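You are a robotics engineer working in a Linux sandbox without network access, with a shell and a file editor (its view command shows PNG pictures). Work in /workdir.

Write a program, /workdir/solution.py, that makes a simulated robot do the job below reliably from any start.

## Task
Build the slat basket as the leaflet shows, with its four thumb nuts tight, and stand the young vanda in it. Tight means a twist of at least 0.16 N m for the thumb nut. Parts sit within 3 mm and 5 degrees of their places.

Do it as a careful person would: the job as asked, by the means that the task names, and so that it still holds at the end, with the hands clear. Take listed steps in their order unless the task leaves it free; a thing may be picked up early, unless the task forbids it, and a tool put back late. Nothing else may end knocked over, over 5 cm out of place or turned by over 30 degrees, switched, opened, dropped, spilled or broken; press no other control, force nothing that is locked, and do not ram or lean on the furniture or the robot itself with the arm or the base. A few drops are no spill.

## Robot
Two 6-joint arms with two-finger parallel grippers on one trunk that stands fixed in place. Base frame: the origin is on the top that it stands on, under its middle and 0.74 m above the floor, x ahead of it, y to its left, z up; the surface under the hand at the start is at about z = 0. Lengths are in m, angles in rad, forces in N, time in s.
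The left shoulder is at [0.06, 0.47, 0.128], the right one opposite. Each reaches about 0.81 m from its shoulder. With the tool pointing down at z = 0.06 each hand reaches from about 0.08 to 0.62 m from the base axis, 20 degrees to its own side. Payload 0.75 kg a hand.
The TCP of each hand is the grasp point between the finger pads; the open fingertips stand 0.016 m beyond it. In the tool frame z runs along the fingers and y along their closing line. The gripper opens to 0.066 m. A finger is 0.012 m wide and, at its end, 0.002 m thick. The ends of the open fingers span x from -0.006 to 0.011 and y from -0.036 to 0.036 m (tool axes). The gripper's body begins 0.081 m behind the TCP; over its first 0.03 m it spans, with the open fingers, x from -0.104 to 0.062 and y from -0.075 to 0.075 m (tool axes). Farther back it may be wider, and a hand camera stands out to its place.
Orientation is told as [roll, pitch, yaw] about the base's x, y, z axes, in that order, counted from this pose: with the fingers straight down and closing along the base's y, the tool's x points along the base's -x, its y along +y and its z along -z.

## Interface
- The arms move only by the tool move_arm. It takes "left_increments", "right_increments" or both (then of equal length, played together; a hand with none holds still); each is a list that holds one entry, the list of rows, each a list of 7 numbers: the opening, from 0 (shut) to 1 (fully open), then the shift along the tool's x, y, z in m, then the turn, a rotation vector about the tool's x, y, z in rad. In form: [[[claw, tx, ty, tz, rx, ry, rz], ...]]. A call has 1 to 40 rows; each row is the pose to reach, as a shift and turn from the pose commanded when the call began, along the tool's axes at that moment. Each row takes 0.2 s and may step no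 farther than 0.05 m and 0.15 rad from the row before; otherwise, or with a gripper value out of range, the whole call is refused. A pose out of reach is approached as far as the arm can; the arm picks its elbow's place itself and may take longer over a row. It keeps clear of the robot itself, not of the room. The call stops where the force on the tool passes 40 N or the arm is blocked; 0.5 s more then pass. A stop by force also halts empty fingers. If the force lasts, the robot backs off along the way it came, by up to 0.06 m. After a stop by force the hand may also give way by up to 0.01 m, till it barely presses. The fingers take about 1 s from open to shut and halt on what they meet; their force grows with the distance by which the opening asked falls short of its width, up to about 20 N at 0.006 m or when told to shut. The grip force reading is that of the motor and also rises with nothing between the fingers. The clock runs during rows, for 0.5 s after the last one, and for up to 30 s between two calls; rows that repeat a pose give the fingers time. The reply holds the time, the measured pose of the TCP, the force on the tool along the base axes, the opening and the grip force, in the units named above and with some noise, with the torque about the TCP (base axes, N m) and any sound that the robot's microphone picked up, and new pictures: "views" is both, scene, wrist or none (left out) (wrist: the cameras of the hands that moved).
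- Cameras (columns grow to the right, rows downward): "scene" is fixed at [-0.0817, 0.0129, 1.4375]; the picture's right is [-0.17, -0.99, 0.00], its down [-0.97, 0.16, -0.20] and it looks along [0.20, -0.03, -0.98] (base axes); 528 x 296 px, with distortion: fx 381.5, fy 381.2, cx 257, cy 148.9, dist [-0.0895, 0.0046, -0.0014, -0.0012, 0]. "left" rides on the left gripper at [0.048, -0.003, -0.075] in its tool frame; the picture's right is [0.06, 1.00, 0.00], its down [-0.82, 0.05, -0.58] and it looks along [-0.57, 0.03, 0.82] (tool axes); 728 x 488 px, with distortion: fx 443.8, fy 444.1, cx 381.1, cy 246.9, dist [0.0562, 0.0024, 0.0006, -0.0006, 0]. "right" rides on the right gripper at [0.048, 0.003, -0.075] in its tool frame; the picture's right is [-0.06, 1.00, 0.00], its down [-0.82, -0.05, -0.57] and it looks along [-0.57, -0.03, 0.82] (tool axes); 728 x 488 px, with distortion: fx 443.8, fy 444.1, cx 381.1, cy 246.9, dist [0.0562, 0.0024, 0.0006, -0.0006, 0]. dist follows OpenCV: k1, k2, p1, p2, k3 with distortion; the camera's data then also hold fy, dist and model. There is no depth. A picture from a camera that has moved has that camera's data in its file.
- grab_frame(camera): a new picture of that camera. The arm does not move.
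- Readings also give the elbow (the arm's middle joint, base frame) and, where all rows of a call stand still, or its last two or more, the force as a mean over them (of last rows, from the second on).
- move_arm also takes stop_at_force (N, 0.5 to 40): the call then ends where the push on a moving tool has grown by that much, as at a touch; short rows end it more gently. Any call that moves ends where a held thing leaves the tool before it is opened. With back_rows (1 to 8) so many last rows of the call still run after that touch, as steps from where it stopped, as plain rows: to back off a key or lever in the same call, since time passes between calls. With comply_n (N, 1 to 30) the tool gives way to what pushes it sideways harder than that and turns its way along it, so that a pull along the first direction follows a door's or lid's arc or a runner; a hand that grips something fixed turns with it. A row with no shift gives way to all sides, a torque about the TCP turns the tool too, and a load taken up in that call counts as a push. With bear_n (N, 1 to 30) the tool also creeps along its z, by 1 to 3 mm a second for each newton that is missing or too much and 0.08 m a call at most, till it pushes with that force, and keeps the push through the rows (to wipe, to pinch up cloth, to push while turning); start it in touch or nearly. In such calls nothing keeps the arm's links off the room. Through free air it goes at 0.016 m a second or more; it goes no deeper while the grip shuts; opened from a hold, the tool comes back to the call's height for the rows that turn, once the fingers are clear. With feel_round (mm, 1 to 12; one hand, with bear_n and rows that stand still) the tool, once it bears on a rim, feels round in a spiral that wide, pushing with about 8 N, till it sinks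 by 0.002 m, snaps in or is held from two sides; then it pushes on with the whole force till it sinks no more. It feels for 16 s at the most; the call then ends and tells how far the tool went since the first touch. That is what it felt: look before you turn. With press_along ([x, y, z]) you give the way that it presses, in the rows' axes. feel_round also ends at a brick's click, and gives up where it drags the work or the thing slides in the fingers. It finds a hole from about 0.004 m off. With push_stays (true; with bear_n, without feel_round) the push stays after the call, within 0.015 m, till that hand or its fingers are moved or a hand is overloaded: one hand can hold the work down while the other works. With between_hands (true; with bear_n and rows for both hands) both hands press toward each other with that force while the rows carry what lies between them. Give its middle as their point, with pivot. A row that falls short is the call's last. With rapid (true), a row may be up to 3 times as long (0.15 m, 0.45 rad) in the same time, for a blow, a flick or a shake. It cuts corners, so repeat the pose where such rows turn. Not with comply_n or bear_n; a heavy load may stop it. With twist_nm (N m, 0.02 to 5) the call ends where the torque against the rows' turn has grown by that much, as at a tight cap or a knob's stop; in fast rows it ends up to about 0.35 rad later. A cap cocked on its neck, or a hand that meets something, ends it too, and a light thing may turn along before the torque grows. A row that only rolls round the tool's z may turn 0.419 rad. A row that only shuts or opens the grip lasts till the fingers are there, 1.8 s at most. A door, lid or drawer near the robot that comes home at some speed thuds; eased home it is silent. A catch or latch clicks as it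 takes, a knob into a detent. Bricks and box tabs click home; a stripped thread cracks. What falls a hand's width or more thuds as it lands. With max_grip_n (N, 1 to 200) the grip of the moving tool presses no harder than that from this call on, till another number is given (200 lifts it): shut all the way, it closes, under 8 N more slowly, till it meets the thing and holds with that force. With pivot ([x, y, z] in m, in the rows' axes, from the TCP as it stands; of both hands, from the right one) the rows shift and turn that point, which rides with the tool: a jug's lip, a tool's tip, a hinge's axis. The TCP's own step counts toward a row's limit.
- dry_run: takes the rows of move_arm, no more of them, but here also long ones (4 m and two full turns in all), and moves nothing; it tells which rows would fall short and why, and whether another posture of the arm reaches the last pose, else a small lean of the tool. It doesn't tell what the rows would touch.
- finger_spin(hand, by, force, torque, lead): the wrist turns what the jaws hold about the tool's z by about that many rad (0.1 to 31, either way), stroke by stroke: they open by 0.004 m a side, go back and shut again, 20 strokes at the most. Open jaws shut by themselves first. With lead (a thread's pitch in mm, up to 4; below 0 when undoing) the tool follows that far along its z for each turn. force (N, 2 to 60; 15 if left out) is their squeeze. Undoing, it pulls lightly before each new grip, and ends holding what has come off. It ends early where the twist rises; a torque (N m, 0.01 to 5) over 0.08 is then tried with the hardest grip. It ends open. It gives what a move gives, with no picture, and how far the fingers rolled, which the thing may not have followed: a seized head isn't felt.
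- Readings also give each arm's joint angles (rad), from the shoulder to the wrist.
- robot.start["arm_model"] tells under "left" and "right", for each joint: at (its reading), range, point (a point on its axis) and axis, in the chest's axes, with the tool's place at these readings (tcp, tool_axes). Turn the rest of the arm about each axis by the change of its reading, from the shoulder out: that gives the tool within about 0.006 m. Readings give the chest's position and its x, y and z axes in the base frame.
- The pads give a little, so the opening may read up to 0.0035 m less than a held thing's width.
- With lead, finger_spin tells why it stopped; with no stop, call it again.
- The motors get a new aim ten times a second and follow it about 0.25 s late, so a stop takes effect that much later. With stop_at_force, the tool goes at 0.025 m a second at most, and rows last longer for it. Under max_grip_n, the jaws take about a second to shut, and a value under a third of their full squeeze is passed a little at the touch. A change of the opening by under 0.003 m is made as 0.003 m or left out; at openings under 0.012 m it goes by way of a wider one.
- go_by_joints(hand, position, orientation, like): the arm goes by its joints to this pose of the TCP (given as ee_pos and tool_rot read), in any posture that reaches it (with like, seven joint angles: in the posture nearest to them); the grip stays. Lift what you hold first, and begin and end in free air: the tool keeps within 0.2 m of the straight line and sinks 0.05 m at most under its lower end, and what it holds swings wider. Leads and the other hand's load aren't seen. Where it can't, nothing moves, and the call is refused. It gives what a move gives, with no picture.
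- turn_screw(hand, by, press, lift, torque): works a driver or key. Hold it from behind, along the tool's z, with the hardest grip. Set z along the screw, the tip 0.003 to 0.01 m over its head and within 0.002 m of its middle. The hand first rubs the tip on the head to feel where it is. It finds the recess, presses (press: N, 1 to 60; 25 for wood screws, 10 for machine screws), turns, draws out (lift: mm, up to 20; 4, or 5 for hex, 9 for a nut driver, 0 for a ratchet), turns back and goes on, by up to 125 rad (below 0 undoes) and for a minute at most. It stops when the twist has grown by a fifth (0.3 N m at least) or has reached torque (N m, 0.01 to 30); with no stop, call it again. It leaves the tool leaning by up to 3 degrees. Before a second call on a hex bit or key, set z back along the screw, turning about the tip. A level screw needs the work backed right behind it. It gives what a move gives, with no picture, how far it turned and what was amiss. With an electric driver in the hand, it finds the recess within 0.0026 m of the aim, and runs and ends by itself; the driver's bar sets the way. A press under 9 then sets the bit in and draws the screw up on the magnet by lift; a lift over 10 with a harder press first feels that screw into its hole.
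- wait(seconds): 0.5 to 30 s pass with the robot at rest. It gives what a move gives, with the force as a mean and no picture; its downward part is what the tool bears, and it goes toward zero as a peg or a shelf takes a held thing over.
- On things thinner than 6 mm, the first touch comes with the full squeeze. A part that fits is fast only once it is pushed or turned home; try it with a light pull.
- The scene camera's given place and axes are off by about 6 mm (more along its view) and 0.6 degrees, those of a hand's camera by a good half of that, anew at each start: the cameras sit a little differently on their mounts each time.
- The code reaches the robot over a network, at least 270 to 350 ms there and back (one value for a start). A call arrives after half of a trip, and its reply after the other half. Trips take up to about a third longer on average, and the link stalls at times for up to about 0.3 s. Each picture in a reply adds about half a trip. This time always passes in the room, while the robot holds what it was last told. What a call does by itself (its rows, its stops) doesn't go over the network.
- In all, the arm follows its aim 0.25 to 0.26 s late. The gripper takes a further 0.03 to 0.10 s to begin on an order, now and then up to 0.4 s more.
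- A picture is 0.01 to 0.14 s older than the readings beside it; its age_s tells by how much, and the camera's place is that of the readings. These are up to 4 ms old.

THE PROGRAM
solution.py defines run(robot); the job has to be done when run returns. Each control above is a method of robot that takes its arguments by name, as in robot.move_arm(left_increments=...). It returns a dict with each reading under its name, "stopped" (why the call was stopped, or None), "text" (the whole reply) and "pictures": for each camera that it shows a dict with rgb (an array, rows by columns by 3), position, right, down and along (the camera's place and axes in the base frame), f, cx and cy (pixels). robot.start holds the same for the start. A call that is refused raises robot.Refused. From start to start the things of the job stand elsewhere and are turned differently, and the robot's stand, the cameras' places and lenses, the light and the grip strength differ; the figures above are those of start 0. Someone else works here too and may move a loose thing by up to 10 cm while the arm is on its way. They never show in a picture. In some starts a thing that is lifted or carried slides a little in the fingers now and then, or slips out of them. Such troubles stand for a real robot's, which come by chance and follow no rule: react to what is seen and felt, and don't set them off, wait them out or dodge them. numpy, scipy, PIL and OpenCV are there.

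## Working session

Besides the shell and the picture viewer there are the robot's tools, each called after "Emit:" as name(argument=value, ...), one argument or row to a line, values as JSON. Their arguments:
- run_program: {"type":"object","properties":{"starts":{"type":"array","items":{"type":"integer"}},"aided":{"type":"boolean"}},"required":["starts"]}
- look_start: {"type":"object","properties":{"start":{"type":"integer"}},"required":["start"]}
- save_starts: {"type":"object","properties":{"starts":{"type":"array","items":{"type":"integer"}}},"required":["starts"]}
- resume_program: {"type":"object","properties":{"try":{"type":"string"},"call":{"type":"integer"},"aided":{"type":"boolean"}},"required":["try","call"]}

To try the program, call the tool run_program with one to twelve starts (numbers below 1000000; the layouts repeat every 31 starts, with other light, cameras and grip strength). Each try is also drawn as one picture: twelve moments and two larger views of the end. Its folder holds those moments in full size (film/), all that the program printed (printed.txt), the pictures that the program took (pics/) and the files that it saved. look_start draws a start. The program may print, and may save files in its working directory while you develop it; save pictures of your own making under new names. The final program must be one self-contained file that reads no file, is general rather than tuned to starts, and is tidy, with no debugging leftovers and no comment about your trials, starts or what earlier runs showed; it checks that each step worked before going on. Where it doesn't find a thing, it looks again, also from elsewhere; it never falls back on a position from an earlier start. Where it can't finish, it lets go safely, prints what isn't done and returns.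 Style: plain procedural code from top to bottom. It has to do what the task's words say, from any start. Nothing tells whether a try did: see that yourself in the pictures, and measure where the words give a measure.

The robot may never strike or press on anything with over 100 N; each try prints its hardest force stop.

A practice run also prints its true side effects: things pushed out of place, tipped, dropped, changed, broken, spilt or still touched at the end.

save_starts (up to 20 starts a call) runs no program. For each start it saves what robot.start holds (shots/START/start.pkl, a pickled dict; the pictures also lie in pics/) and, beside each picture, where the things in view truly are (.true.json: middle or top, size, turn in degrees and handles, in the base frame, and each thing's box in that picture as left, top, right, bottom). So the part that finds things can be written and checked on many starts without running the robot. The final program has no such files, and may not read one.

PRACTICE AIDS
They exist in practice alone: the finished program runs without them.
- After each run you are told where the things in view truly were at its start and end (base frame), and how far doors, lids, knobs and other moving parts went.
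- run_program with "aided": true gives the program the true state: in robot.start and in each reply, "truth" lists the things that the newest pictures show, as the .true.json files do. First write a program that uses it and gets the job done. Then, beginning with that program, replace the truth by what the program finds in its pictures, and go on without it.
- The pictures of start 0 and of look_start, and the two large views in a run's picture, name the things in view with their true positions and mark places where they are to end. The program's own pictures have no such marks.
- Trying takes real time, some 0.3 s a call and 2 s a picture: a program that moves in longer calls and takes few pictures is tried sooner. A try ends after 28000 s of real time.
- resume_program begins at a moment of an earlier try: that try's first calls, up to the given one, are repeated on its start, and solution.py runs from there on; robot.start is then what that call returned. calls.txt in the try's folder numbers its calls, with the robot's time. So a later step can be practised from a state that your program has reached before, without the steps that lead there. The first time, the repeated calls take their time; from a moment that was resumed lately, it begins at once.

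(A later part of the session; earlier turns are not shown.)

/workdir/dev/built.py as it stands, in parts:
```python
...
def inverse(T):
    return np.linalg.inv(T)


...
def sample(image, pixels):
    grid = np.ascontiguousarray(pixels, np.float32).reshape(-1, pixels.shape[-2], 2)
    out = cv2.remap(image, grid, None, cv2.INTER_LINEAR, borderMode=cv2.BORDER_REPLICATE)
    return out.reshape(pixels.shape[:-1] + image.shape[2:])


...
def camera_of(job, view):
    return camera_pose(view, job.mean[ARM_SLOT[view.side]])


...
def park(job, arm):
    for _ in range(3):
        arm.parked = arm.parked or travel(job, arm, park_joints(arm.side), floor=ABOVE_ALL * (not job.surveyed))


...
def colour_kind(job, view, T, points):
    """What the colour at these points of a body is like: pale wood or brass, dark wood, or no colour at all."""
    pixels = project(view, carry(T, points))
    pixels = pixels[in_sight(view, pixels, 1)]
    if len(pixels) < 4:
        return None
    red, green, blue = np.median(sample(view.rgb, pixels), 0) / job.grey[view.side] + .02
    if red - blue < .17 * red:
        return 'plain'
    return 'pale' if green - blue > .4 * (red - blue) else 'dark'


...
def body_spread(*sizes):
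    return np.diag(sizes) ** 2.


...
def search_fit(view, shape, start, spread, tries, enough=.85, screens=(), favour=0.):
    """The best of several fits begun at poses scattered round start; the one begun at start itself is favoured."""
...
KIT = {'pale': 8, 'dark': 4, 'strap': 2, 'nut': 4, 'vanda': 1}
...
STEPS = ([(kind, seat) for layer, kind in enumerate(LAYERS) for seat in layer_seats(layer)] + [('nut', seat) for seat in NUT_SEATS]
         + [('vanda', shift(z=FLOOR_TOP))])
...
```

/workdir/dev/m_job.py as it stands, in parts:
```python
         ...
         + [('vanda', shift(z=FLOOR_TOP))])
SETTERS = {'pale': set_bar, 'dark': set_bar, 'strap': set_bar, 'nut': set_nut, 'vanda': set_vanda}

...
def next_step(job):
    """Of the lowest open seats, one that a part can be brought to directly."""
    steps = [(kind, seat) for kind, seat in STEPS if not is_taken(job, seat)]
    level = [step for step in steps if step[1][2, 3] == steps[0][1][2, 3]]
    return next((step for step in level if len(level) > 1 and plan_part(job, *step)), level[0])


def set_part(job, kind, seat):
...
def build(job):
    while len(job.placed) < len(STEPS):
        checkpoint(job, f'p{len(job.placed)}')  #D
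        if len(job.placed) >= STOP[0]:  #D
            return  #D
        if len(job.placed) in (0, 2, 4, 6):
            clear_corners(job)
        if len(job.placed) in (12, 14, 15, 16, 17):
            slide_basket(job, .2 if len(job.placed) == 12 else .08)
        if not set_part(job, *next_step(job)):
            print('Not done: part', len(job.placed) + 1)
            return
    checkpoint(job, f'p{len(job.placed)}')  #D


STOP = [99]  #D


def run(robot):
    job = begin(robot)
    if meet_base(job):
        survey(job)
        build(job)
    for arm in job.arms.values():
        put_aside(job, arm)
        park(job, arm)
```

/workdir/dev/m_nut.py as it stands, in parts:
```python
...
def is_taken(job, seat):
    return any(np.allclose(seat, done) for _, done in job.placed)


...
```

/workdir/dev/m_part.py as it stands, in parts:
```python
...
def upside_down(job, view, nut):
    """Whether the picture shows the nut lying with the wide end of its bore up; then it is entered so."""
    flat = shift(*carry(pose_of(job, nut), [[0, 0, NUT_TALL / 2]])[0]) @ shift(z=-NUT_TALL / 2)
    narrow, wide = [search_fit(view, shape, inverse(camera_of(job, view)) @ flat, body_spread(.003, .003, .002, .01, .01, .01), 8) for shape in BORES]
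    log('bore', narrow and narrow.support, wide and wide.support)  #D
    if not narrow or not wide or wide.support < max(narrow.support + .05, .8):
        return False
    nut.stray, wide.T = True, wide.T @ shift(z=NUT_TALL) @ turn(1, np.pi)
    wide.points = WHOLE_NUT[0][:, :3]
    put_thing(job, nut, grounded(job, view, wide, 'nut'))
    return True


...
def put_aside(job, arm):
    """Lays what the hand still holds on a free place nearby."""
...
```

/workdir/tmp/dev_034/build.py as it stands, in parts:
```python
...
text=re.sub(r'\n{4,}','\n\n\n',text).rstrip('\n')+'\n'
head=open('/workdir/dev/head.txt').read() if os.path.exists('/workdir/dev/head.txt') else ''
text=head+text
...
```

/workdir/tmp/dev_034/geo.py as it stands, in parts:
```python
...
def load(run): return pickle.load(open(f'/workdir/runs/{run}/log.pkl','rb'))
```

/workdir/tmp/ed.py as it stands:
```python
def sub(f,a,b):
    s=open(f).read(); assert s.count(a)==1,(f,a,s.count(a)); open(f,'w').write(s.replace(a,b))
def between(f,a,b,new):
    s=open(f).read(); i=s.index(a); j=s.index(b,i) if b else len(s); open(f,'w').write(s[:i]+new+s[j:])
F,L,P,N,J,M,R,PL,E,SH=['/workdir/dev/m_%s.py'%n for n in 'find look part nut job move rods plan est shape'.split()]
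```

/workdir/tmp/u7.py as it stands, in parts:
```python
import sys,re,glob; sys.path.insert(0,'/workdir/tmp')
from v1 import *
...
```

```bash
cd /workdir; head -c 1200 runs/034_start88/calls.txt; echo; ls runs/034_start88/pics | head -5; ls runs/034_start88/pics | wc -l; cat runs/034_start88/pics/$(ls runs/034_start88/pics | grep json | sed -n 8p) | head -c 1200; echo; cat dev/exp.py | head -40; cat dev/rec.py
```

```text
1 3.5 s move_arm
2 4.7 s go_by_joints
3 8.3 s move_arm
4 9.6 s go_by_joints
5 12.9 s move_arm
6 16.3 s move_arm
7 22.1 s move_arm
8 27.0 s move_arm
9 32.2 s move_arm
10 37.3 s move_arm
11 40.4 s move_arm
12 47.2 s move_arm
13 52.7 s move_arm
14 58.2 s move_arm
15 61.3 s move_arm
16 67.0 s move_arm
17 74.0 s move_arm
18 77.8 s move_arm
19 81.2 s move_arm
20 85.8 s move_arm
21 89.7 s move_arm
22 93.9 s move_arm
23 99.1 s move_arm
24 102.1 s move_arm
25 106.2 s move_arm
26 110.8 s move_arm
27 114.0 s move_arm
28 119.7 s move_arm
29 124.8 s move_arm
30 127.8 s move_arm
31 135.8 s move_arm
32 139.3 s move_arm
33 142.9 s move_arm
34 151.4 s move_arm
35 155.1 s move_arm
36 157.0 s move_arm
37 159.2 s move_arm
38 160.9 s move_arm
39 162.6 s move_arm
40 164.9 s move_arm
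41 170.7 s move_arm
42 172.7 s move_arm
43 174.5 s move_arm
44 176.2 s move_arm
45 177.7 s move_arm
46 179.5 s move_arm
47 186.4 s move_arm
48 191.9 s move_arm
49 197.9 s move_arm
50 201.4 s move_arm
51 203.9 s move_arm
52 205.9 s move_arm
53 207.8 s move_arm
54 209.6 s move_arm
55 211.0 s move_arm
56 213.3 s move_arm
57 218.9 s move_arm
58 221.5 s move_arm
59 222.6 s move_arm
60 226.4 s move_arm
61 227.9 s move_arm
62 230.3
000_left.json
000_left.png
000_right.json
000_right.png
000_scene.json
394
{"position": [0.4193, 0.1798, 0.3519], "right": [0.7493, -0.6256, 0.2173], "down": [-0.6601, -0.6794, 0.3204], "along": [-0.0529, -0.3835, -0.922], "f": 443.8, "cx": 381.1, "cy": 246.9, "fy": 444.1, "dist": [0.0562, 0.0024, 0.0006, -0.0006, 0], "model": "radial", "age_s": 0.042}
from m_job import *
import dbg,m_job,m_nut,glob,os
from rec import Rec
def where(robot):
    """finds the checkpoint whose time matches"""
    for f in sorted(glob.glob(f'/workdir/runs/0*_start*/dbg.txt')):
        for l in open(f):
            w=l.split()
            if len(w)>3 and w[2]=='CHECKPOINT' and abs(float(w[1][:-1])-robot.start['t'])<.6:
                j=pickle.load(open(glob.glob(os.path.dirname(f)+f'/job_{int(w[0]):04d}_*.pkl')[0],'rb'))
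                if all(np.abs(a.q-solve_joints(s,read_pose(robot.start,s))).max()<.03 for s,a in j.arms.items()): return f.split('/')[-2],int(w[0])
import pickle
def resumed(robot):
    job=dbg.resume(robot,*where(robot)); take_readings(job,job.robot.start)
    return job
def finish(job):
    build(job)
    for arm in job.arms.values(): put_aside(job,arm); park(job,arm)
def run(robot):
    if robot.start['t']>1: finish(resumed(robot))
    else:
        robot=Rec(robot); dbg.S['robot']=robot; m_job.run(robot)
import pickle,time,os,re
LIMIT=[6000]
class Rec:
    """records all calls and replies"""
    def __init__(s,robot):
        s._r=robot; s.start=robot.start; s.Refused=robot.Refused; s.f=open('log.pkl','wb'); s.n=0; s.put('start',{},robot.start); s.t0=time.time(); s.last=robot.start
    def put(s,name,kw,r): pickle.dump((name,kw,r),s.f); s.f.flush(); s.n+=1
    def __getattr__(s,name):
        def call(**kw):
            if time.time()-s.t0>LIMIT[0]: raise RuntimeError('real time limit')
            r=getattr(s._r,name)(**kw); s.put(name,kw,r); s.last=r if 't' in r else s.last
            for k in r:
                if not re.match('left|right|chest|stop|text|pictures|t$|taken|truth',k):
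                    import dbg; dbg.log('EXTRA',k,r[k])
            return r
        return call
def load(run):
    L=[]
    with open(os.path.join('/workdir/runs',run,'log.pkl'),'rb') as f:
        while True:
            try: L.append(pickle.load(f))
            except (EOFError,pickle.UnpicklingError): return L
```

```bash
cd /workdir; cat dev/m_kin.py dev/m_move.py dev/m_plan.py
```

```text
import cv2
import numpy as np
from types import SimpleNamespace as Record
from scipy.linalg import block_diag
from scipy.spatial.transform import Rotation
from dbg import log, checkpoint, picture  #D

SIDES = ('left', 'right')
SHOULDER = {'left': np.array([.06, .47, .128]), 'right': np.array([.06, -.47, .128])}
UPPER_ARM, ELBOW_LEAD, FOREARM, HAND = np.hypot(.0596, .3), np.arctan2(.0596, .3), .3, .1997
JOINT_LOW = np.array([-2.9, -1.6, .22, -2.0, .3, -2.95])
JOINT_HIGH = np.array([2.9, 1.17, 3.0, 2.0, 2.11, 2.95])
DOWN = np.diag([-1., 1., -1., 1.])
FINGERTIP, FULL_OPEN = .016, .066
HAND_REACH = np.array([[x, side * y, z, r] for x, y, z, r in ((0, .04, -.026, .039), (-.12, .038, -.123, .007), (0, .037, -.083, .065)) for side in (-1, 1)])


# ---------------------------------------------------------------- poses

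def turn(axis, angle):
    """Homogeneous rotation about x (0), y (1) or z (2); angle may be an array."""
    angle = np.asarray(angle, float)
    i, j = (axis + 1) % 3, (axis + 2) % 3
    T = np.zeros(angle.shape + (4, 4))
    T[..., axis, axis] = T[..., 3, 3] = 1
    T[..., i, i] = T[..., j, j] = np.cos(angle)
    T[..., j, i] = np.sin(angle)
    T[..., i, j] = -np.sin(angle)
    return T


def shift(x=0., y=0., z=0.):
    x, y, z = np.broadcast_arrays(x, y, z)
    T = np.zeros(x.shape + (4, 4)) + np.eye(4)
    T[..., :3, 3] = np.stack([x, y, z], -1)
    return T


def flat_pose(x, y, yaw, z=0.):
    return shift(x, y, z) @ turn(2, yaw)


def twist_pose(v):
    T = shift(*v[:3])
    T[:3, :3] = cv2.Rodrigues(np.array(v[3:6], float))[0]
    return T


def pose_twist(T):
    return np.r_[T[:3, 3], Rotation.from_matrix(T[:3, :3]).as_rotvec()]


def inverse(T):
    return np.linalg.inv(T)


def carry(T, points):
    return np.asarray(points) @ np.swapaxes(T[..., :3, :3], -1, -2) + T[..., None, :3, 3]


def yaw_of(T):
    return np.arctan2(T[..., 1, 0], T[..., 0, 0])


def both_ways(T):
    return T @ turn(2, [0, np.pi])


def wrap(angle, period=2 * np.pi):
    return (angle + period / 2) % period - period / 2


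def norm(v):
    return np.linalg.norm(v, axis=-1)


# ---------------------------------------------------------------- arm geometry

def arm_frames(side, q):
    """Frames at the shoulder, the elbow, the wrist and the TCP."""
    q = np.asarray(q)
    shoulder = shift(*SHOULDER[side]) @ turn(2, q[..., 0]) @ turn(1, q[..., 1])
    elbow = shoulder @ shift(.0596, 0, .3) @ turn(1, q[..., 2])
    wrist = elbow @ shift(z=FOREARM) @ turn(2, q[..., 3]) @ turn(1, q[..., 4])
    return shoulder, elbow, wrist, wrist @ turn(2, q[..., 5]) @ shift(z=HAND)


def forward(side, q):
    return arm_frames(side, q)[3]


def solve_joints(side, T):
    """Elbow-up joint angles for TCP poses; nan where the arm is too short."""
    w = T[..., :3, 3] - HAND * T[..., :3, 2] - SHOULDER[side]
    reach, q1 = norm(w), np.arctan2(w[..., 1], w[..., 0])
    cosine = (reach ** 2 - UPPER_ARM ** 2 - FOREARM ** 2) / (2 * UPPER_ARM * FOREARM)
    bend = np.where(np.abs(cosine) < 1, np.arccos(np.clip(cosine, -1, 1)), np.nan)
    upper = np.arctan2(norm(w[..., :2]), w[..., 2]) - np.arctan2(FOREARM * np.sin(bend), UPPER_ARM + FOREARM * np.cos(bend))
    R = turn(1, -upper - bend) @ turn(2, -q1) @ T
    return np.stack([q1, upper - ELBOW_LEAD, bend + ELBOW_LEAD, np.arctan2(R[..., 1, 2], R[..., 0, 2]),
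                     np.arctan2(norm(R[..., :2, 2]), R[..., 2, 2]), np.arctan2(R[..., 2, 1], -R[..., 2, 0])], -1)


def own_room(q):
    """How far the hand is from where the robot stops it short of the arm's own foot and upper arm."""
    _, elbow, _, tcp = arm_frames('left', q)
    centres, upper = carry(tcp, HAND_REACH[:, :3]) - SHOULDER['left'], elbow[..., None, :3, 3] - SHOULDER['left']
    along = np.clip((centres * upper).sum(-1, keepdims=True) / UPPER_ARM ** 2, 0, 1)
    return (np.minimum(norm(centres + [0, 0, .099]) - .101, norm(centres - along * upper) - .031) - HAND_REACH[:, 3]).min(-1)


def joint_room(q):
    """How far the joints are from the limits that the program keeps; the elbow is kept bent, and the hand off the arm's foot."""
    low = JOINT_LOW + [0, 0, ELBOW_LEAD, 0, 0, 0]
    return np.nan_to_num(np.minimum(np.minimum(q - low, JOINT_HIGH - q).min(-1), 9 * own_room(q)), nan=-1.)


def read_pose(reply, side):
    T = shift(*reply[side + '_ee_pos'])
    T[:3, :3] = Rotation.from_euler('xyz', reply[side + '_tool_rot']).as_matrix()
    return T @ DOWN


def hand_pose(x, y, z, yaw, lean=0., sway=0.):
    """Fingers down, the camera looking towards yaw; lean tips the fingers that way."""
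    return flat_pose(x, y, yaw, z) @ turn(1, -np.asarray(lean)) @ turn(0, sway) @ DOWN
from m_plan import *

# ---------------------------------------------------------------- moving an arm

START_SAG = np.array([0., -.012, -.008, 0., 0., 0.])
START_PLAY = np.array([.0025, .012, .009, .003, .004, .004])


def new_arm(side):
    return Record(side=side, q=None, command=None, edge=np.zeros(6), sag=START_SAG.copy(), play=START_PLAY.copy(),
                  opening=FULL_OPEN, width=FULL_OPEN, load=None, parked=False, view=None, barred=[])


def take_readings(job, reply):
    for arm in job.arms.values():
        arm.q = solve_joints(arm.side, read_pose(reply, arm.side))
        arm.width, arm.angles = reply[arm.side + '_grip_width'], list(reply[arm.side + '_joint angles'])
        arm.force, arm.moment = np.array(reply[arm.side + '_force']), np.array(reply[arm.side + '_moment'])
        if arm.side in reply.get('pictures', {}):
            arm.view = hand_view(job, reply, arm.side)
    return reply


def send_rows(job, arm, commands, openings=None, **options):
    """Sends joint commands, one for each row, as increments of the tool; tells why the call ended early, if it did."""
    origin = inverse(forward(arm.side, arm.command))
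    openings = openings or [arm.opening] * len(commands)
    rows = [[opening / FULL_OPEN, *map(float, pose_twist(origin @ T))] for opening, T in zip(openings, forward(arm.side, np.array(commands)))]
    arm.command, arm.parked = commands[-1], False
    try:
        reply = take_readings(job, job.robot.move_arm(**options, **{arm.side + '_increments': [rows]}))
    except job.robot.Refused as refusal:
        return str(refusal)
    if 'out of reach' in reply['text']:
        arm.barred.append(arm.q)
        return 'out of reach'
    return reply['stopped']


def play_rows(job, arm, commands, openings=None, **options):
    """Plays the commands; a stop leaves both arms commanded to where they are."""
    stopped = send_rows(job, arm, commands, openings, **options)
    if stopped:
        log('STOPPED', stopped, 'M', arm.moment * 100, 'lead', (arm.command - arm.q) * 1000, own_room(arm.command), [l for l in job.robot.last['text'].split('\n') if 'sound' in l or 'heard' in l or 'out of' in l])  #D
        for each in (arm, other_arm(job, arm)):
            fix_command(job, each, each.q)
    return stopped


def fix_command(job, arm, q):
    """A short move by joints makes the commanded pose known exactly; where it is refused, the hand first rises and unfolds a little."""
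    for _ in range(5):
        arm.command, arm.edge = q + arm.sag, np.zeros(6)
        T = forward(arm.side, arm.command)
        rpy = Rotation.from_matrix((T @ DOWN)[:3, :3]).as_euler('xyz')
        try:
            take_readings(job, job.robot.go_by_joints(hand=arm.side, position=T[:3, 3].tolist(), orientation=rpy.tolist(), like=arm.angles))
            return
        except job.robot.Refused:
            log('FIX REFUSED')  #D
            send_rows(job, arm, [arm.command + [0, -.015, -.03, 0, .045, 0]] * 2, views='none')
            q = arm.q


def spaced(side, path, step):
    """Resamples a joint path into rows no longer than step, easing in and out."""
    fine = np.vstack([np.linspace(a, b, 12, endpoint=False) for a, b in zip(path, path[1:])] + [path[-1]])
    T = forward(side, fine)
    spin = Rotation.from_matrix((inverse(T[:-1]) @ T[1:])[:, :3, :3]).magnitude()
    length = np.r_[0, np.cumsum(np.maximum(norm(np.diff(T[:, :3, 3], axis=0)) / step, spin / min(.105, 4 * step)) + 1e-9)]
    count = int(length[-1] + 1.9) if length[-1] > .5 else 1
    pace = np.ones(count)
    pace[[0, -1]] = .5
    marks = np.cumsum(pace) / pace.sum() * length[-1]
    return np.stack([np.interp(marks, length, fine[:, j]) for j in range(6)], 1)


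def follow(job, arm, path, step=.032, look=False, free=True, **options):
    """Takes the arm's readings along a joint path, leading each joint by its friction."""
    rows = spaced(arm.side, np.vstack([arm.q, path]), step)
    parts = np.array_split(rows, (len(rows) + 33) // 34)
    for part in parts:
        last = part is parts[-1]
        commands, before, begin = [], arm.q, arm.q
        for q in part:
            arm.edge = np.clip(arm.edge + (q - before) / .0006, -1, 1)
            commands.append(q + arm.sag + arm.edge * arm.play)
            before = q
        commands = [(arm.command + commands[0]) / 2] * int(np.abs(commands[0] - arm.command).sum() > .14) + commands
        if play_rows(job, arm, commands + commands[-1:] * (last + (last and look)), views='wrist' if look and last else 'none', **options):
            return False
        if norm((forward(arm.side, arm.q) - forward(arm.side, part[-1]))[:3, 3]) > .03:
            log('SHORT', (arm.q - part[-1]) * 1000, part[-1], arm.force)  #D
            arm.barred.append(part[-1])
            fix_command(job, arm, arm.q)
            return False
        if free and last:
            miss = np.clip(part[-1] - arm.q, -.02, .02) * (np.abs(arm.edge) == 1)
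            arm.sag += .5 * miss
            arm.play = np.clip(arm.play + .12 * miss * arm.edge * (np.abs(part[-1] - begin) > .004), .5 * START_PLAY, 2 * START_PLAY)
    return True


def nudge(job, arm, change, rows=1, eased=False):
    """Changes only some joints. Eased, the lead over their friction is then taken back, so that they don't creep on when shaken."""
    edge = np.where(change == 0, arm.edge, np.sign(change))
    taken_up = arm.command + (edge - arm.edge) * arm.play
    commands, arm.edge = list(np.linspace(taken_up, taken_up + change, rows + 1)[1:]), edge * (not eased)
    ending = commands[-1:] * 3 + [commands[-1] - edge * arm.play] if eased else commands[-1:]
    return not play_rows(job, arm, commands + ending, views='none')


def set_opening(job, arm, opening):
    arm.opening = opening
    if play_rows(job, arm, [arm.command] * 2, views='none'):
        play_rows(job, arm, [arm.command] * 2, views='none')


def relax(job, arm):
    """Takes the command back to where the arm is, so that it no longer bears on what it touches."""
    arm.edge = np.zeros(6)
    play_rows(job, arm, list(np.linspace(arm.command, arm.q + arm.sag, 4)[1:]), views='none')


def take_picture(job, arm):
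    play_rows(job, arm, [arm.command], views='wrist')


def tool_pose(job, arm):
    return true_pose(job, arm.side, arm.q)


def straight(job, arm, T, step=.012, **options):
    """Moves the tool along a straight line to the true pose T."""
    now = tool_pose(job, arm)
    spin = pose_twist(inverse(now) @ T)[3:]
    poses = np.array([shift(*(s * (T - now)[:3, 3])) @ now @ twist_pose(np.r_[0, 0, 0, s * spin]) for s in np.linspace(0, 1, 7)[1:]])
    path = joints_for(job, arm.side, poses)
    path = path[np.isfinite(path).all(1)]
    return len(path) > 0 and follow(job, arm, path, step, **options)


def travel(job, arm, goal, look=False, floor=0., opening=None):
    arm.opening = opening or arm.opening
    path = route(job, arm, goal, floor)
    if path is None:  #D
        log('NO ROUTE', arm.side, goal)  #D
    return path is not None and follow(job, arm, path, look=look)


def park(job, arm):
    for _ in range(3):
        arm.parked = arm.parked or travel(job, arm, park_joints(arm.side), floor=ABOVE_ALL * (not job.surveyed))


def park_joints(side):
    return solve_joints(side, hand_pose(.3, .36 if side == 'left' else -.36, .33, 0, -.2))
from m_est import *

# ---------------------------------------------------------------- keeping clear: the hand as solids, the room as balls

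TRAVEL_GAP, ABOVE_ALL, ROOM_HALF_WIDTH, SHELF_DEPTH = .02, .215, .69, .36
LEAFLET_HALF_WIDTH, LEAFLET_TALL, LEAFLET_LEAN = .213, .32, .42


def frustum(z0, first, z1, second):
    """Outward planes and corners of the solid between two rectangles (x from, x to, y from, y to), z0 > z1."""
    planes = [[0, 0, 1, -z0], [0, 0, -1, z1]]
    for k in range(4):
        slope = (second[k] - first[k]) / (z1 - z0)
        planes.append(np.array([k < 2, k >= 2, -slope, slope * z0 - first[k]]) * (-1, 1)[k % 2] / np.hypot(1, slope))
    return np.array(planes), np.array([[r[i], r[j], z] for z, r in ((z0, first), (z1, second)) for i in (0, 1) for j in (2, 3)])


def block(x0, x1, y0, y1, z0, z1):
    return frustum(z1, (x0, x1, y0, y1), z0, (x0, x1, y0, y1))


def moved_solid(solid, T):
    return solid[0] @ inverse(T), carry(T, solid[1])


HAND_BODY = [block(-.021, .024, -.078, .078, -.102, -.073), block(.042, .065, -.012, .012, -.095, -.072), block(.02, .045, -.008, .008, -.092, -.08),
             block(-.112, -.035, -.028, .028, -.145, -.096), block(-.038, .038, -.038, .038, -.235, -.09)]
FINGER = [frustum(.0165, (-.003, .01, 0, .003), -.045, (-.027, .031, .002, .029)), block(-.027, .031, .002, .029, -.074, -.045)]
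SOLIDS = {'pale': [block(-.075, .075, -.008, .008, 0, SLAT_TALL)], 'nut': [block(-.011, .011, -.011, .011, 0, NUT_TALL)],
          'strap': [block(-.075, .075, -.008, .008, 0, STRAP_TALL), block(-.027, .027, -.002, .002, 0, .061)],
          'vanda': [block(-.027, .027, -.027, .027, 0, .05), block(-.083, .083, -.016, .016, .115, .2)]}
SOLIDS['dark'] = SOLIDS['pale']


def hand_solids(opening, load=None):
    fingers = [moved_solid(part, np.diag([1., sign, 1, 1]) @ shift(y=opening / 2)) for part in FINGER for sign in (-1, 1)]
    return HAND_BODY + fingers + ([moved_solid(part, load.pose) for part in SOLIDS[load.kind]] if load else [])


def chain(a, b, radius, step=None):
    count = int(norm(np.subtract(b, a)) / (step or radius)) + 2
    return np.c_[np.linspace(a, b, count), np.full(count, radius)]


def moved_balls(balls, T):
    return np.c_[carry(T, balls[:, :3]), balls[:, 3]]


SLAT_BALLS = chain((-.067, 0, .0055), (.067, 0, .0055), .009)
BALLS = {'pale': SLAT_BALLS, 'dark': SLAT_BALLS, 'nut': np.array([[0, 0, .002, .0135]]),
         'strap': np.vstack([chain((-.068, 0, -.005), (.068, 0, -.005), .01)] + [chain(a, b, .0025, .007) for a, b in zip(HOOP, HOOP[1:])]),
         'vanda': np.vstack([[[0, 0, .022, .031]], chain((0, 0, .05), (0, 0, .15), .0075)]
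                            + [chain((0, 0, .128), (side * x, 0, z), .012) for x, z in ((.045, .142), (.05, .168), (.032, .185), (.01, .19)) for side in (-1, 1)]
                            + [chain((side * .045, 0, .142), (side * .072, 0, .142), .012) for side in (-1, 1)]),
         'base': np.vstack([moved_balls(SLAT_BALLS, shift(y=y)) for y in (-PITCH, PITCH)]
                           + [moved_balls(SLAT_BALLS, flat_pose(x, 0, np.pi / 2, SLAT_TALL)) for x in (-.029, 0, .029)]
                           + [chain((x, y, .016), (x, y, ROD_TOP - .0025), .0025, .007) for x, y in CORNERS])}
FIXTURES = np.vstack([[[0, 0, .02, .055], [-.005, 0, .07, .042]], chain((-.02, 0, .1), (-.05, 0, .7), .028)]
                     + [np.array([[0, 0, -.2, .232], [0, 0, .04, .066], [0, 0, .12, .06], [-.1, 0, 0, .06]]) + [*at[:2], 0, 0] for at in SHOULDER.values()])


def leaflet_balls(T):
    edge = LEAFLET_HALF_WIDTH - .018
    rows = [chain((0, -edge, up), (0, edge, up), .02, .022) for up in np.linspace(.005, LEAFLET_TALL - .015, 15)]
    foot = [chain((.03, y, -.01), (.16, y, -.01), .02) for y in (-edge, edge)]
    return moved_balls(np.vstack([moved_balls(np.vstack(rows), turn(1, LEAFLET_LEAN) @ shift(x=.018)), *foot]), T)


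def true_frames(job, side, q):
    return arm_frames(side, q + joint_errors(side, q, job.mean[ARM_SLOT[side]]))


def arm_balls(job, arm):
    shoulder, elbow, wrist, tcp = true_frames(job, arm.side, arm.q)
    hand = [chain((0, 0, 0), (0, 0, -.06), .035), chain((0, -.045, -.105), (0, .045, -.105), .04), chain((.04, 0, -.095), (-.075, 0, -.125), .04), chain((0, 0, -.14), (0, 0, -.2), .055)]
    return np.vstack([chain(shoulder[:3, 3], elbow[:3, 3], .055), chain(elbow[:3, 3], wrist[:3, 3], .05), moved_balls(np.vstack(hand), tcp)])


def other_arm(job, arm):
    return job.arms[SIDES[arm.side == 'left']]


def room_balls(job, skip=()):
    """Balls that fill everything standing on the table."""
    things = [thing for thing in job.things if not among(thing, skip)]
    balls = [FIXTURES, job.leaflet_balls] + [moved_balls(BALLS[thing.kind], pose_of(job, thing)) for thing in things]
    if among(job.base, things):
        balls += [moved_balls(BALLS[kind], pose_of(job, job.base) @ seat) for kind, seat in job.placed]
    return np.vstack(balls)


def gap_to_segment(a, b, balls):
    way, offset = (b - a)[:, None], balls[:, :3] - a[:, None]
    along = np.clip((offset * way).sum(-1) / (way * way).sum(-1), 0, 1)
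    return (norm(offset - along[..., None] * way) - balls[:, 3]).min(1, initial=1.)


def clearance(job, side, q, solids, balls, floor=0.):
    """For each row of joints, the least distance of the hand's solids and the arm from the balls, the table and the walls."""
    if np.size(q) > 6 * 200:
        return np.concatenate([clearance(job, side, q[k:k + 200], solids, balls, floor) for k in range(0, len(q), 200)])
    shoulder, elbow, wrist, tcp = true_frames(job, side, np.atleast_2d(q))
    planes, corners = np.array([solid[0] for solid in solids], np.float32), carry(tcp, np.vstack([solid[1] for solid in solids]))
    low, high = corners.min((0, 1)) - .04, corners.max((0, 1)) + .04
    near = balls[((balls[:, :3] + balls[:, 3:] > low) & (balls[:, :3] - balls[:, 3:] < high)).all(1)]
    local = carry(inverse(tcp), near[:, :3]).astype(np.float32)
    beyond = [np.maximum(*[local @ planes[:, j, :3].T + planes[:, j, 3] for j in (k, k + 1)]) for k in (0, 2, 4)]
    depth = np.sqrt(sum(np.maximum(b, 0) ** 2 for b in beyond)) + np.minimum(np.max(beyond, 0), 0)
    tall = balls[(balls[:, 2] + balls[:, 3] > .07) & (norm(balls[:, :2] - SHOULDER[side][:2]) > .01)]
    room = carry(inverse(job.room), corners)
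    return np.min([(depth - near[:, 3:]).min((1, 2), initial=.04), corners[..., 2].min(1) - floor,
                   ROOM_HALF_WIDTH - np.abs(room[..., 1]).max(1), SHELF_DEPTH - room[..., 0].max(1),
                   gap_to_segment(shoulder[:, :3, 3], elbow[:, :3, 3], tall) - .06, gap_to_segment(elbow[:, :3, 3], wrist[:, :3, 3], tall) - .04], 0)


def dense_path(side, path, step=.012):
    rows = [path[:1]]
    for a, b in zip(path, path[1:]):
        rows.append(np.linspace(a, b, int(np.abs(b - a) @ [.45, .45, .3, .2, .2, .1] / step) + 2)[1:])
    return np.vstack(rows)


def keeps_clear(job, trip, path):
    """Whether a joint path keeps the travel gap, less only near the trip's ends."""
    q = dense_path(trip.side, np.vstack(path))
    if own_room(q).min() < trip.own_room:
        return False
    need = np.minimum(TRAVEL_GAP, (trip.gaps + .15 * norm(forward(trip.side, q)[:, None, :3, 3] - trip.tips)).min(1))
    return all((clearance(job, trip.side, q[k::4], trip.solids, trip.balls, trip.floor) >= need[k::4]).all() for k in range(min(4, len(q))))


def way_out(job, trip, q):
    """Joints from which the hand can come straight down, or in along its fingers, to q."""
    T = forward(trip.side, q)
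    outs = solve_joints(trip.side, np.array([pose for d in (.11, .07, .04) for pose in (shift(z=d) @ T, T @ shift(z=-d))]))
    return next((out for out in [*outs, q - [0, .15, 0, 0, 0, 0]] if joint_room(out) > .03 and keeps_clear(job, trip, [q, out])), q)


def route(job, arm, goal, floor=0.):
    """Joint waypoints to the goal; None where there is no way."""
    ends = np.array([arm.q, goal])
    trip = Record(side=arm.side, solids=hand_solids(max(arm.opening, arm.width), arm.load), floor=floor, tips=forward(arm.side, ends)[:, :3, 3],
                  balls=np.vstack([room_balls(job), arm_balls(job, other_arm(job, arm))]))
    trip.gaps, trip.own_room = clearance(job, arm.side, ends, trip.solids, trip.balls, floor) - .0015, min(.025, own_room(ends).min() - .002)
    for count in (150, 500) if np.isfinite(goal).all() else ():
        first, last = ends if count < 500 else [way_out(job, trip, q) for q in ends]
        lifts = job.dice.normal([0, -.3, 0, 0, 0, 0], [.15, .25, .3, .1, .1, .2], (count, 2, 6)) * np.linspace(.15, 1.4, count)[:, None, None]
        lifts[..., 4] -= lifts[..., 1] + lifts[..., 2]
        vias = first + np.sort(np.clip(job.dice.uniform(-.3, 1.3, (count, 2, 1)), 0, 1), 1) * (last - first) + lifts
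        for via in [vias[0, :0]] + [via[k % 3 == 1:2 - (k % 3 == 2)] for k, via in enumerate(vias) if joint_room(via).min() > .03]:
            if keeps_clear(job, trip, [first, via, last]):
                return np.vstack([first, via, last, goal])
    return None


def blocked_sight(job, eye, points, skip=()):
    """Which points lie behind something tall."""
    balls = room_balls(job, skip)
    return gap_to_segment(np.broadcast_to(eye, points.shape), points, balls[balls[:, 2] + balls[:, 3] > .04]) < .004
```

```bash
cd /workdir; rm -rf tmp/dev_035; cp -r dev tmp/dev_035; cat > tmp/e40.py <<'E'
import sys; sys.path.insert(0,'/workdir/tmp')
from ed import *
sub(F,"""    red, green, blue = np.median(sample(view.rgb, pixels), 0) / job.grey[view.side] + .02
    if red - blue < .17 * red:
""","""    colour = np.median(sample(view.rgb, pixels), 0)
    red, green, blue = colour / job.grey[view.side] + .02
    if colour[2] > 240 or blue / red + blue / green > 1.89:
""")
sub(F,'''pale wood or brass, dark wood, or no colour at all."""''','''pale wood or brass, dark wood, or none at all; wood stays short of blue even in glare."""''')
sub(P,"""    narrow, wide = [search_fit(view, shape, inverse(camera_of(job, view)) @ flat, body_spread(.003, .003, .002, .01, .01, .01), 8) for shape in BORES]
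    log('bore', narrow and narrow.support, wide and wide.support)  #D
    if not narrow or not wide or wide.support < max(narrow.support + .05, .8):
""","""    narrow, wide = [search_fit(view, shape, inverse(camera_of(job, view)) @ flat, body_spread(.003, .003, .002, .01, .01, .01), 8) for shape in BORES]
    log('bore', narrow and narrow.support, wide and wide.support)  #D
    if not narrow or not wide or wide.support < max(narrow.support - .08, .8):
""")
sub(J,"""        if not set_part(job, *next_step(job)):
            print('Not done: part', len(job.placed) + 1)
            return
""","""        if not set_part(job, *next_step(job)):
            return
""")
sub(J,"""    for arm in job.arms.values():
        put_aside(job, arm)
        park(job, arm)""","""    for arm in job.arms.values():
        put_aside(job, arm)
        park(job, arm)
    report(job)""")
sub(J,"""STOP = [99]  #D
""","""STOP = [99]  #D


def report(job):
    left = [kind for kind, seat in STEPS if not is_taken(job, seat)]
    if not job.surveyed:
        print('The base of the basket was not found.')
    for kind in dict.fromkeys(left):
        print(f'Not done: {left.count(kind)} of {KIT[kind]} {TASKS[kind]}.')
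    if not left:
        print('The basket is built, its nuts are tight and the vanda stands in it.')
""")
sub(J,"""SETTERS = {""","""TASKS = {'pale': 'pale slats to thread on', 'dark': 'dark slats to thread on', 'strap': 'straps to thread on',
         'nut': 'thumb nuts to screw tight', 'vanda': 'vanda to stand in the basket'}
SETTERS = {""")
open('/workdir/dev/head.txt','w').write('''"""Builds the slat basket and stands the vanda in it.

The hand cameras find the base and the loose parts by fitting their edges, and the same fits gauge the arms. Each slat and strap is
threaded onto the rods under the camera, each thumb nut is turned tight while the other hand holds the basket, and the vanda is set in
the middle. Every step is checked in a new picture; a part that has been moved or has slipped is looked for and taken up again.
Lengths are in m and angles in rad; poses are 4 x 4 matrices in the robot's base frame unless said otherwise.
"""
''')
E
python3 tmp/e40.py; python3 dev/build.py; cat > tmp/w5.py <<'E'
import pickle,numpy as np,collections
R=pickle.load(open('/workdir/tmp/colours.pkl','rb')); C=collections.Counter()
for run,call,kind,name,c,grey in R:
    r,g,b=c/grey+.02
    old='plain' if r-b<.17*r else 'pale' if g-b>.4*(r-b) else 'dark'
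    new='plain' if c[2]>240 or b/r+b/g>1.89 else 'pale' if g-b>.4*(r-b) else 'dark'
    C[kind,old,new]+=1
    if kind=='nut' and new=='dark': print(run,call,c,grey)
for k in sorted(C): print(k,C[k])
E
python3 tmp/w5.py; cat tmp/u7.py | head -40
```

```text
unused local a in rod_shape
unused local b in rod_shape
unused local opening in hand_solids
unused local skip in room_balls
unused local planes in clearance
unused local local in clearance
unused local side in dense_path
unused local T in way_out
unused local origin in send_rows
unused local marks in spaced
unused local spin in straight
unused local along in bar_from_hole
unused local colour in candidates
unused local image in best_matches
unused local pattern in best_matches
unused local grid in best_matches
unused local spread in fit_stray
unused local tries in fit_stray
unused local middle in fit_stray
unused local screens in fit_stray
unused local line in meet_stray
unused local job in missing
unused local opening in seating_costs
unused local top in seating_costs
unused local drop in seating_costs
unused local seat in plan_move
unused local later in plan_move
unused local grips in plan_move
unused local extra in plan_move
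unused local more in plan_move
unused local flat in upside_down
unused local spread in find_on_rods
unused local tools in handy_shift
unused local others in handy_shift
unused local own in handy_shift
unused local turner in plan_press
unused local tip in press_basket
unused local layer in layer_seats
unused local thing in last_seat
unused local grips in clear_corners
unused local extra in clear_corners
unused globals ['layer_seats', 'rod_shape']
twice []
2293 lines
('dark', 'dark', 'dark') 827
('dark', 'pale', 'pale') 1
('nut', 'pale', 'pale') 880
('nut', 'plain', 'pale') 72
('nut', 'plain', 'plain') 111
('pale', 'pale', 'pale') 1632
('pale', 'plain', 'pale') 15
('strap', 'pale', 'pale') 4
('strap', 'plain', 'pale') 12
('strap', 'plain', 'plain') 332
import sys,re,glob; sys.path.insert(0,'/workdir/tmp')
from v1 import *
import m_part
out=[]; m_part.log=lambda *a: out.append(a[1:])
for d in sorted(glob.glob('runs/034_start*'))+sorted(glob.glob('runs/029_start4*')):
    run=d[5:]; calls=[int(l.split()[0]) for l in open(d+'/dbg.txt') if re.search(r' take \w+ nut \d+ True',l)]
    if not calls: continue
    job=job_of(run,'p14')
    with open(d+'/log.pkl','rb') as f:
        for k in range(max(calls)+1):
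            n,kw,r=pickle.load(f)
            if k in calls:
                for s in r['pictures']:
                    v=hand_view(job,r,s); cam=camera_of(job,v); c=[f for k_,f in candidates(job,v,holes_in(v,cam)) if k_=='nut']
                    if c: n=add_thing(job,'nut',cam@min(c,key=lambda f:norm(f.T[:3,3])).T); upside_down(job,v,n); drop_thing(job,n)
print(np.sort([o[1] for o in out]).round(2))
```

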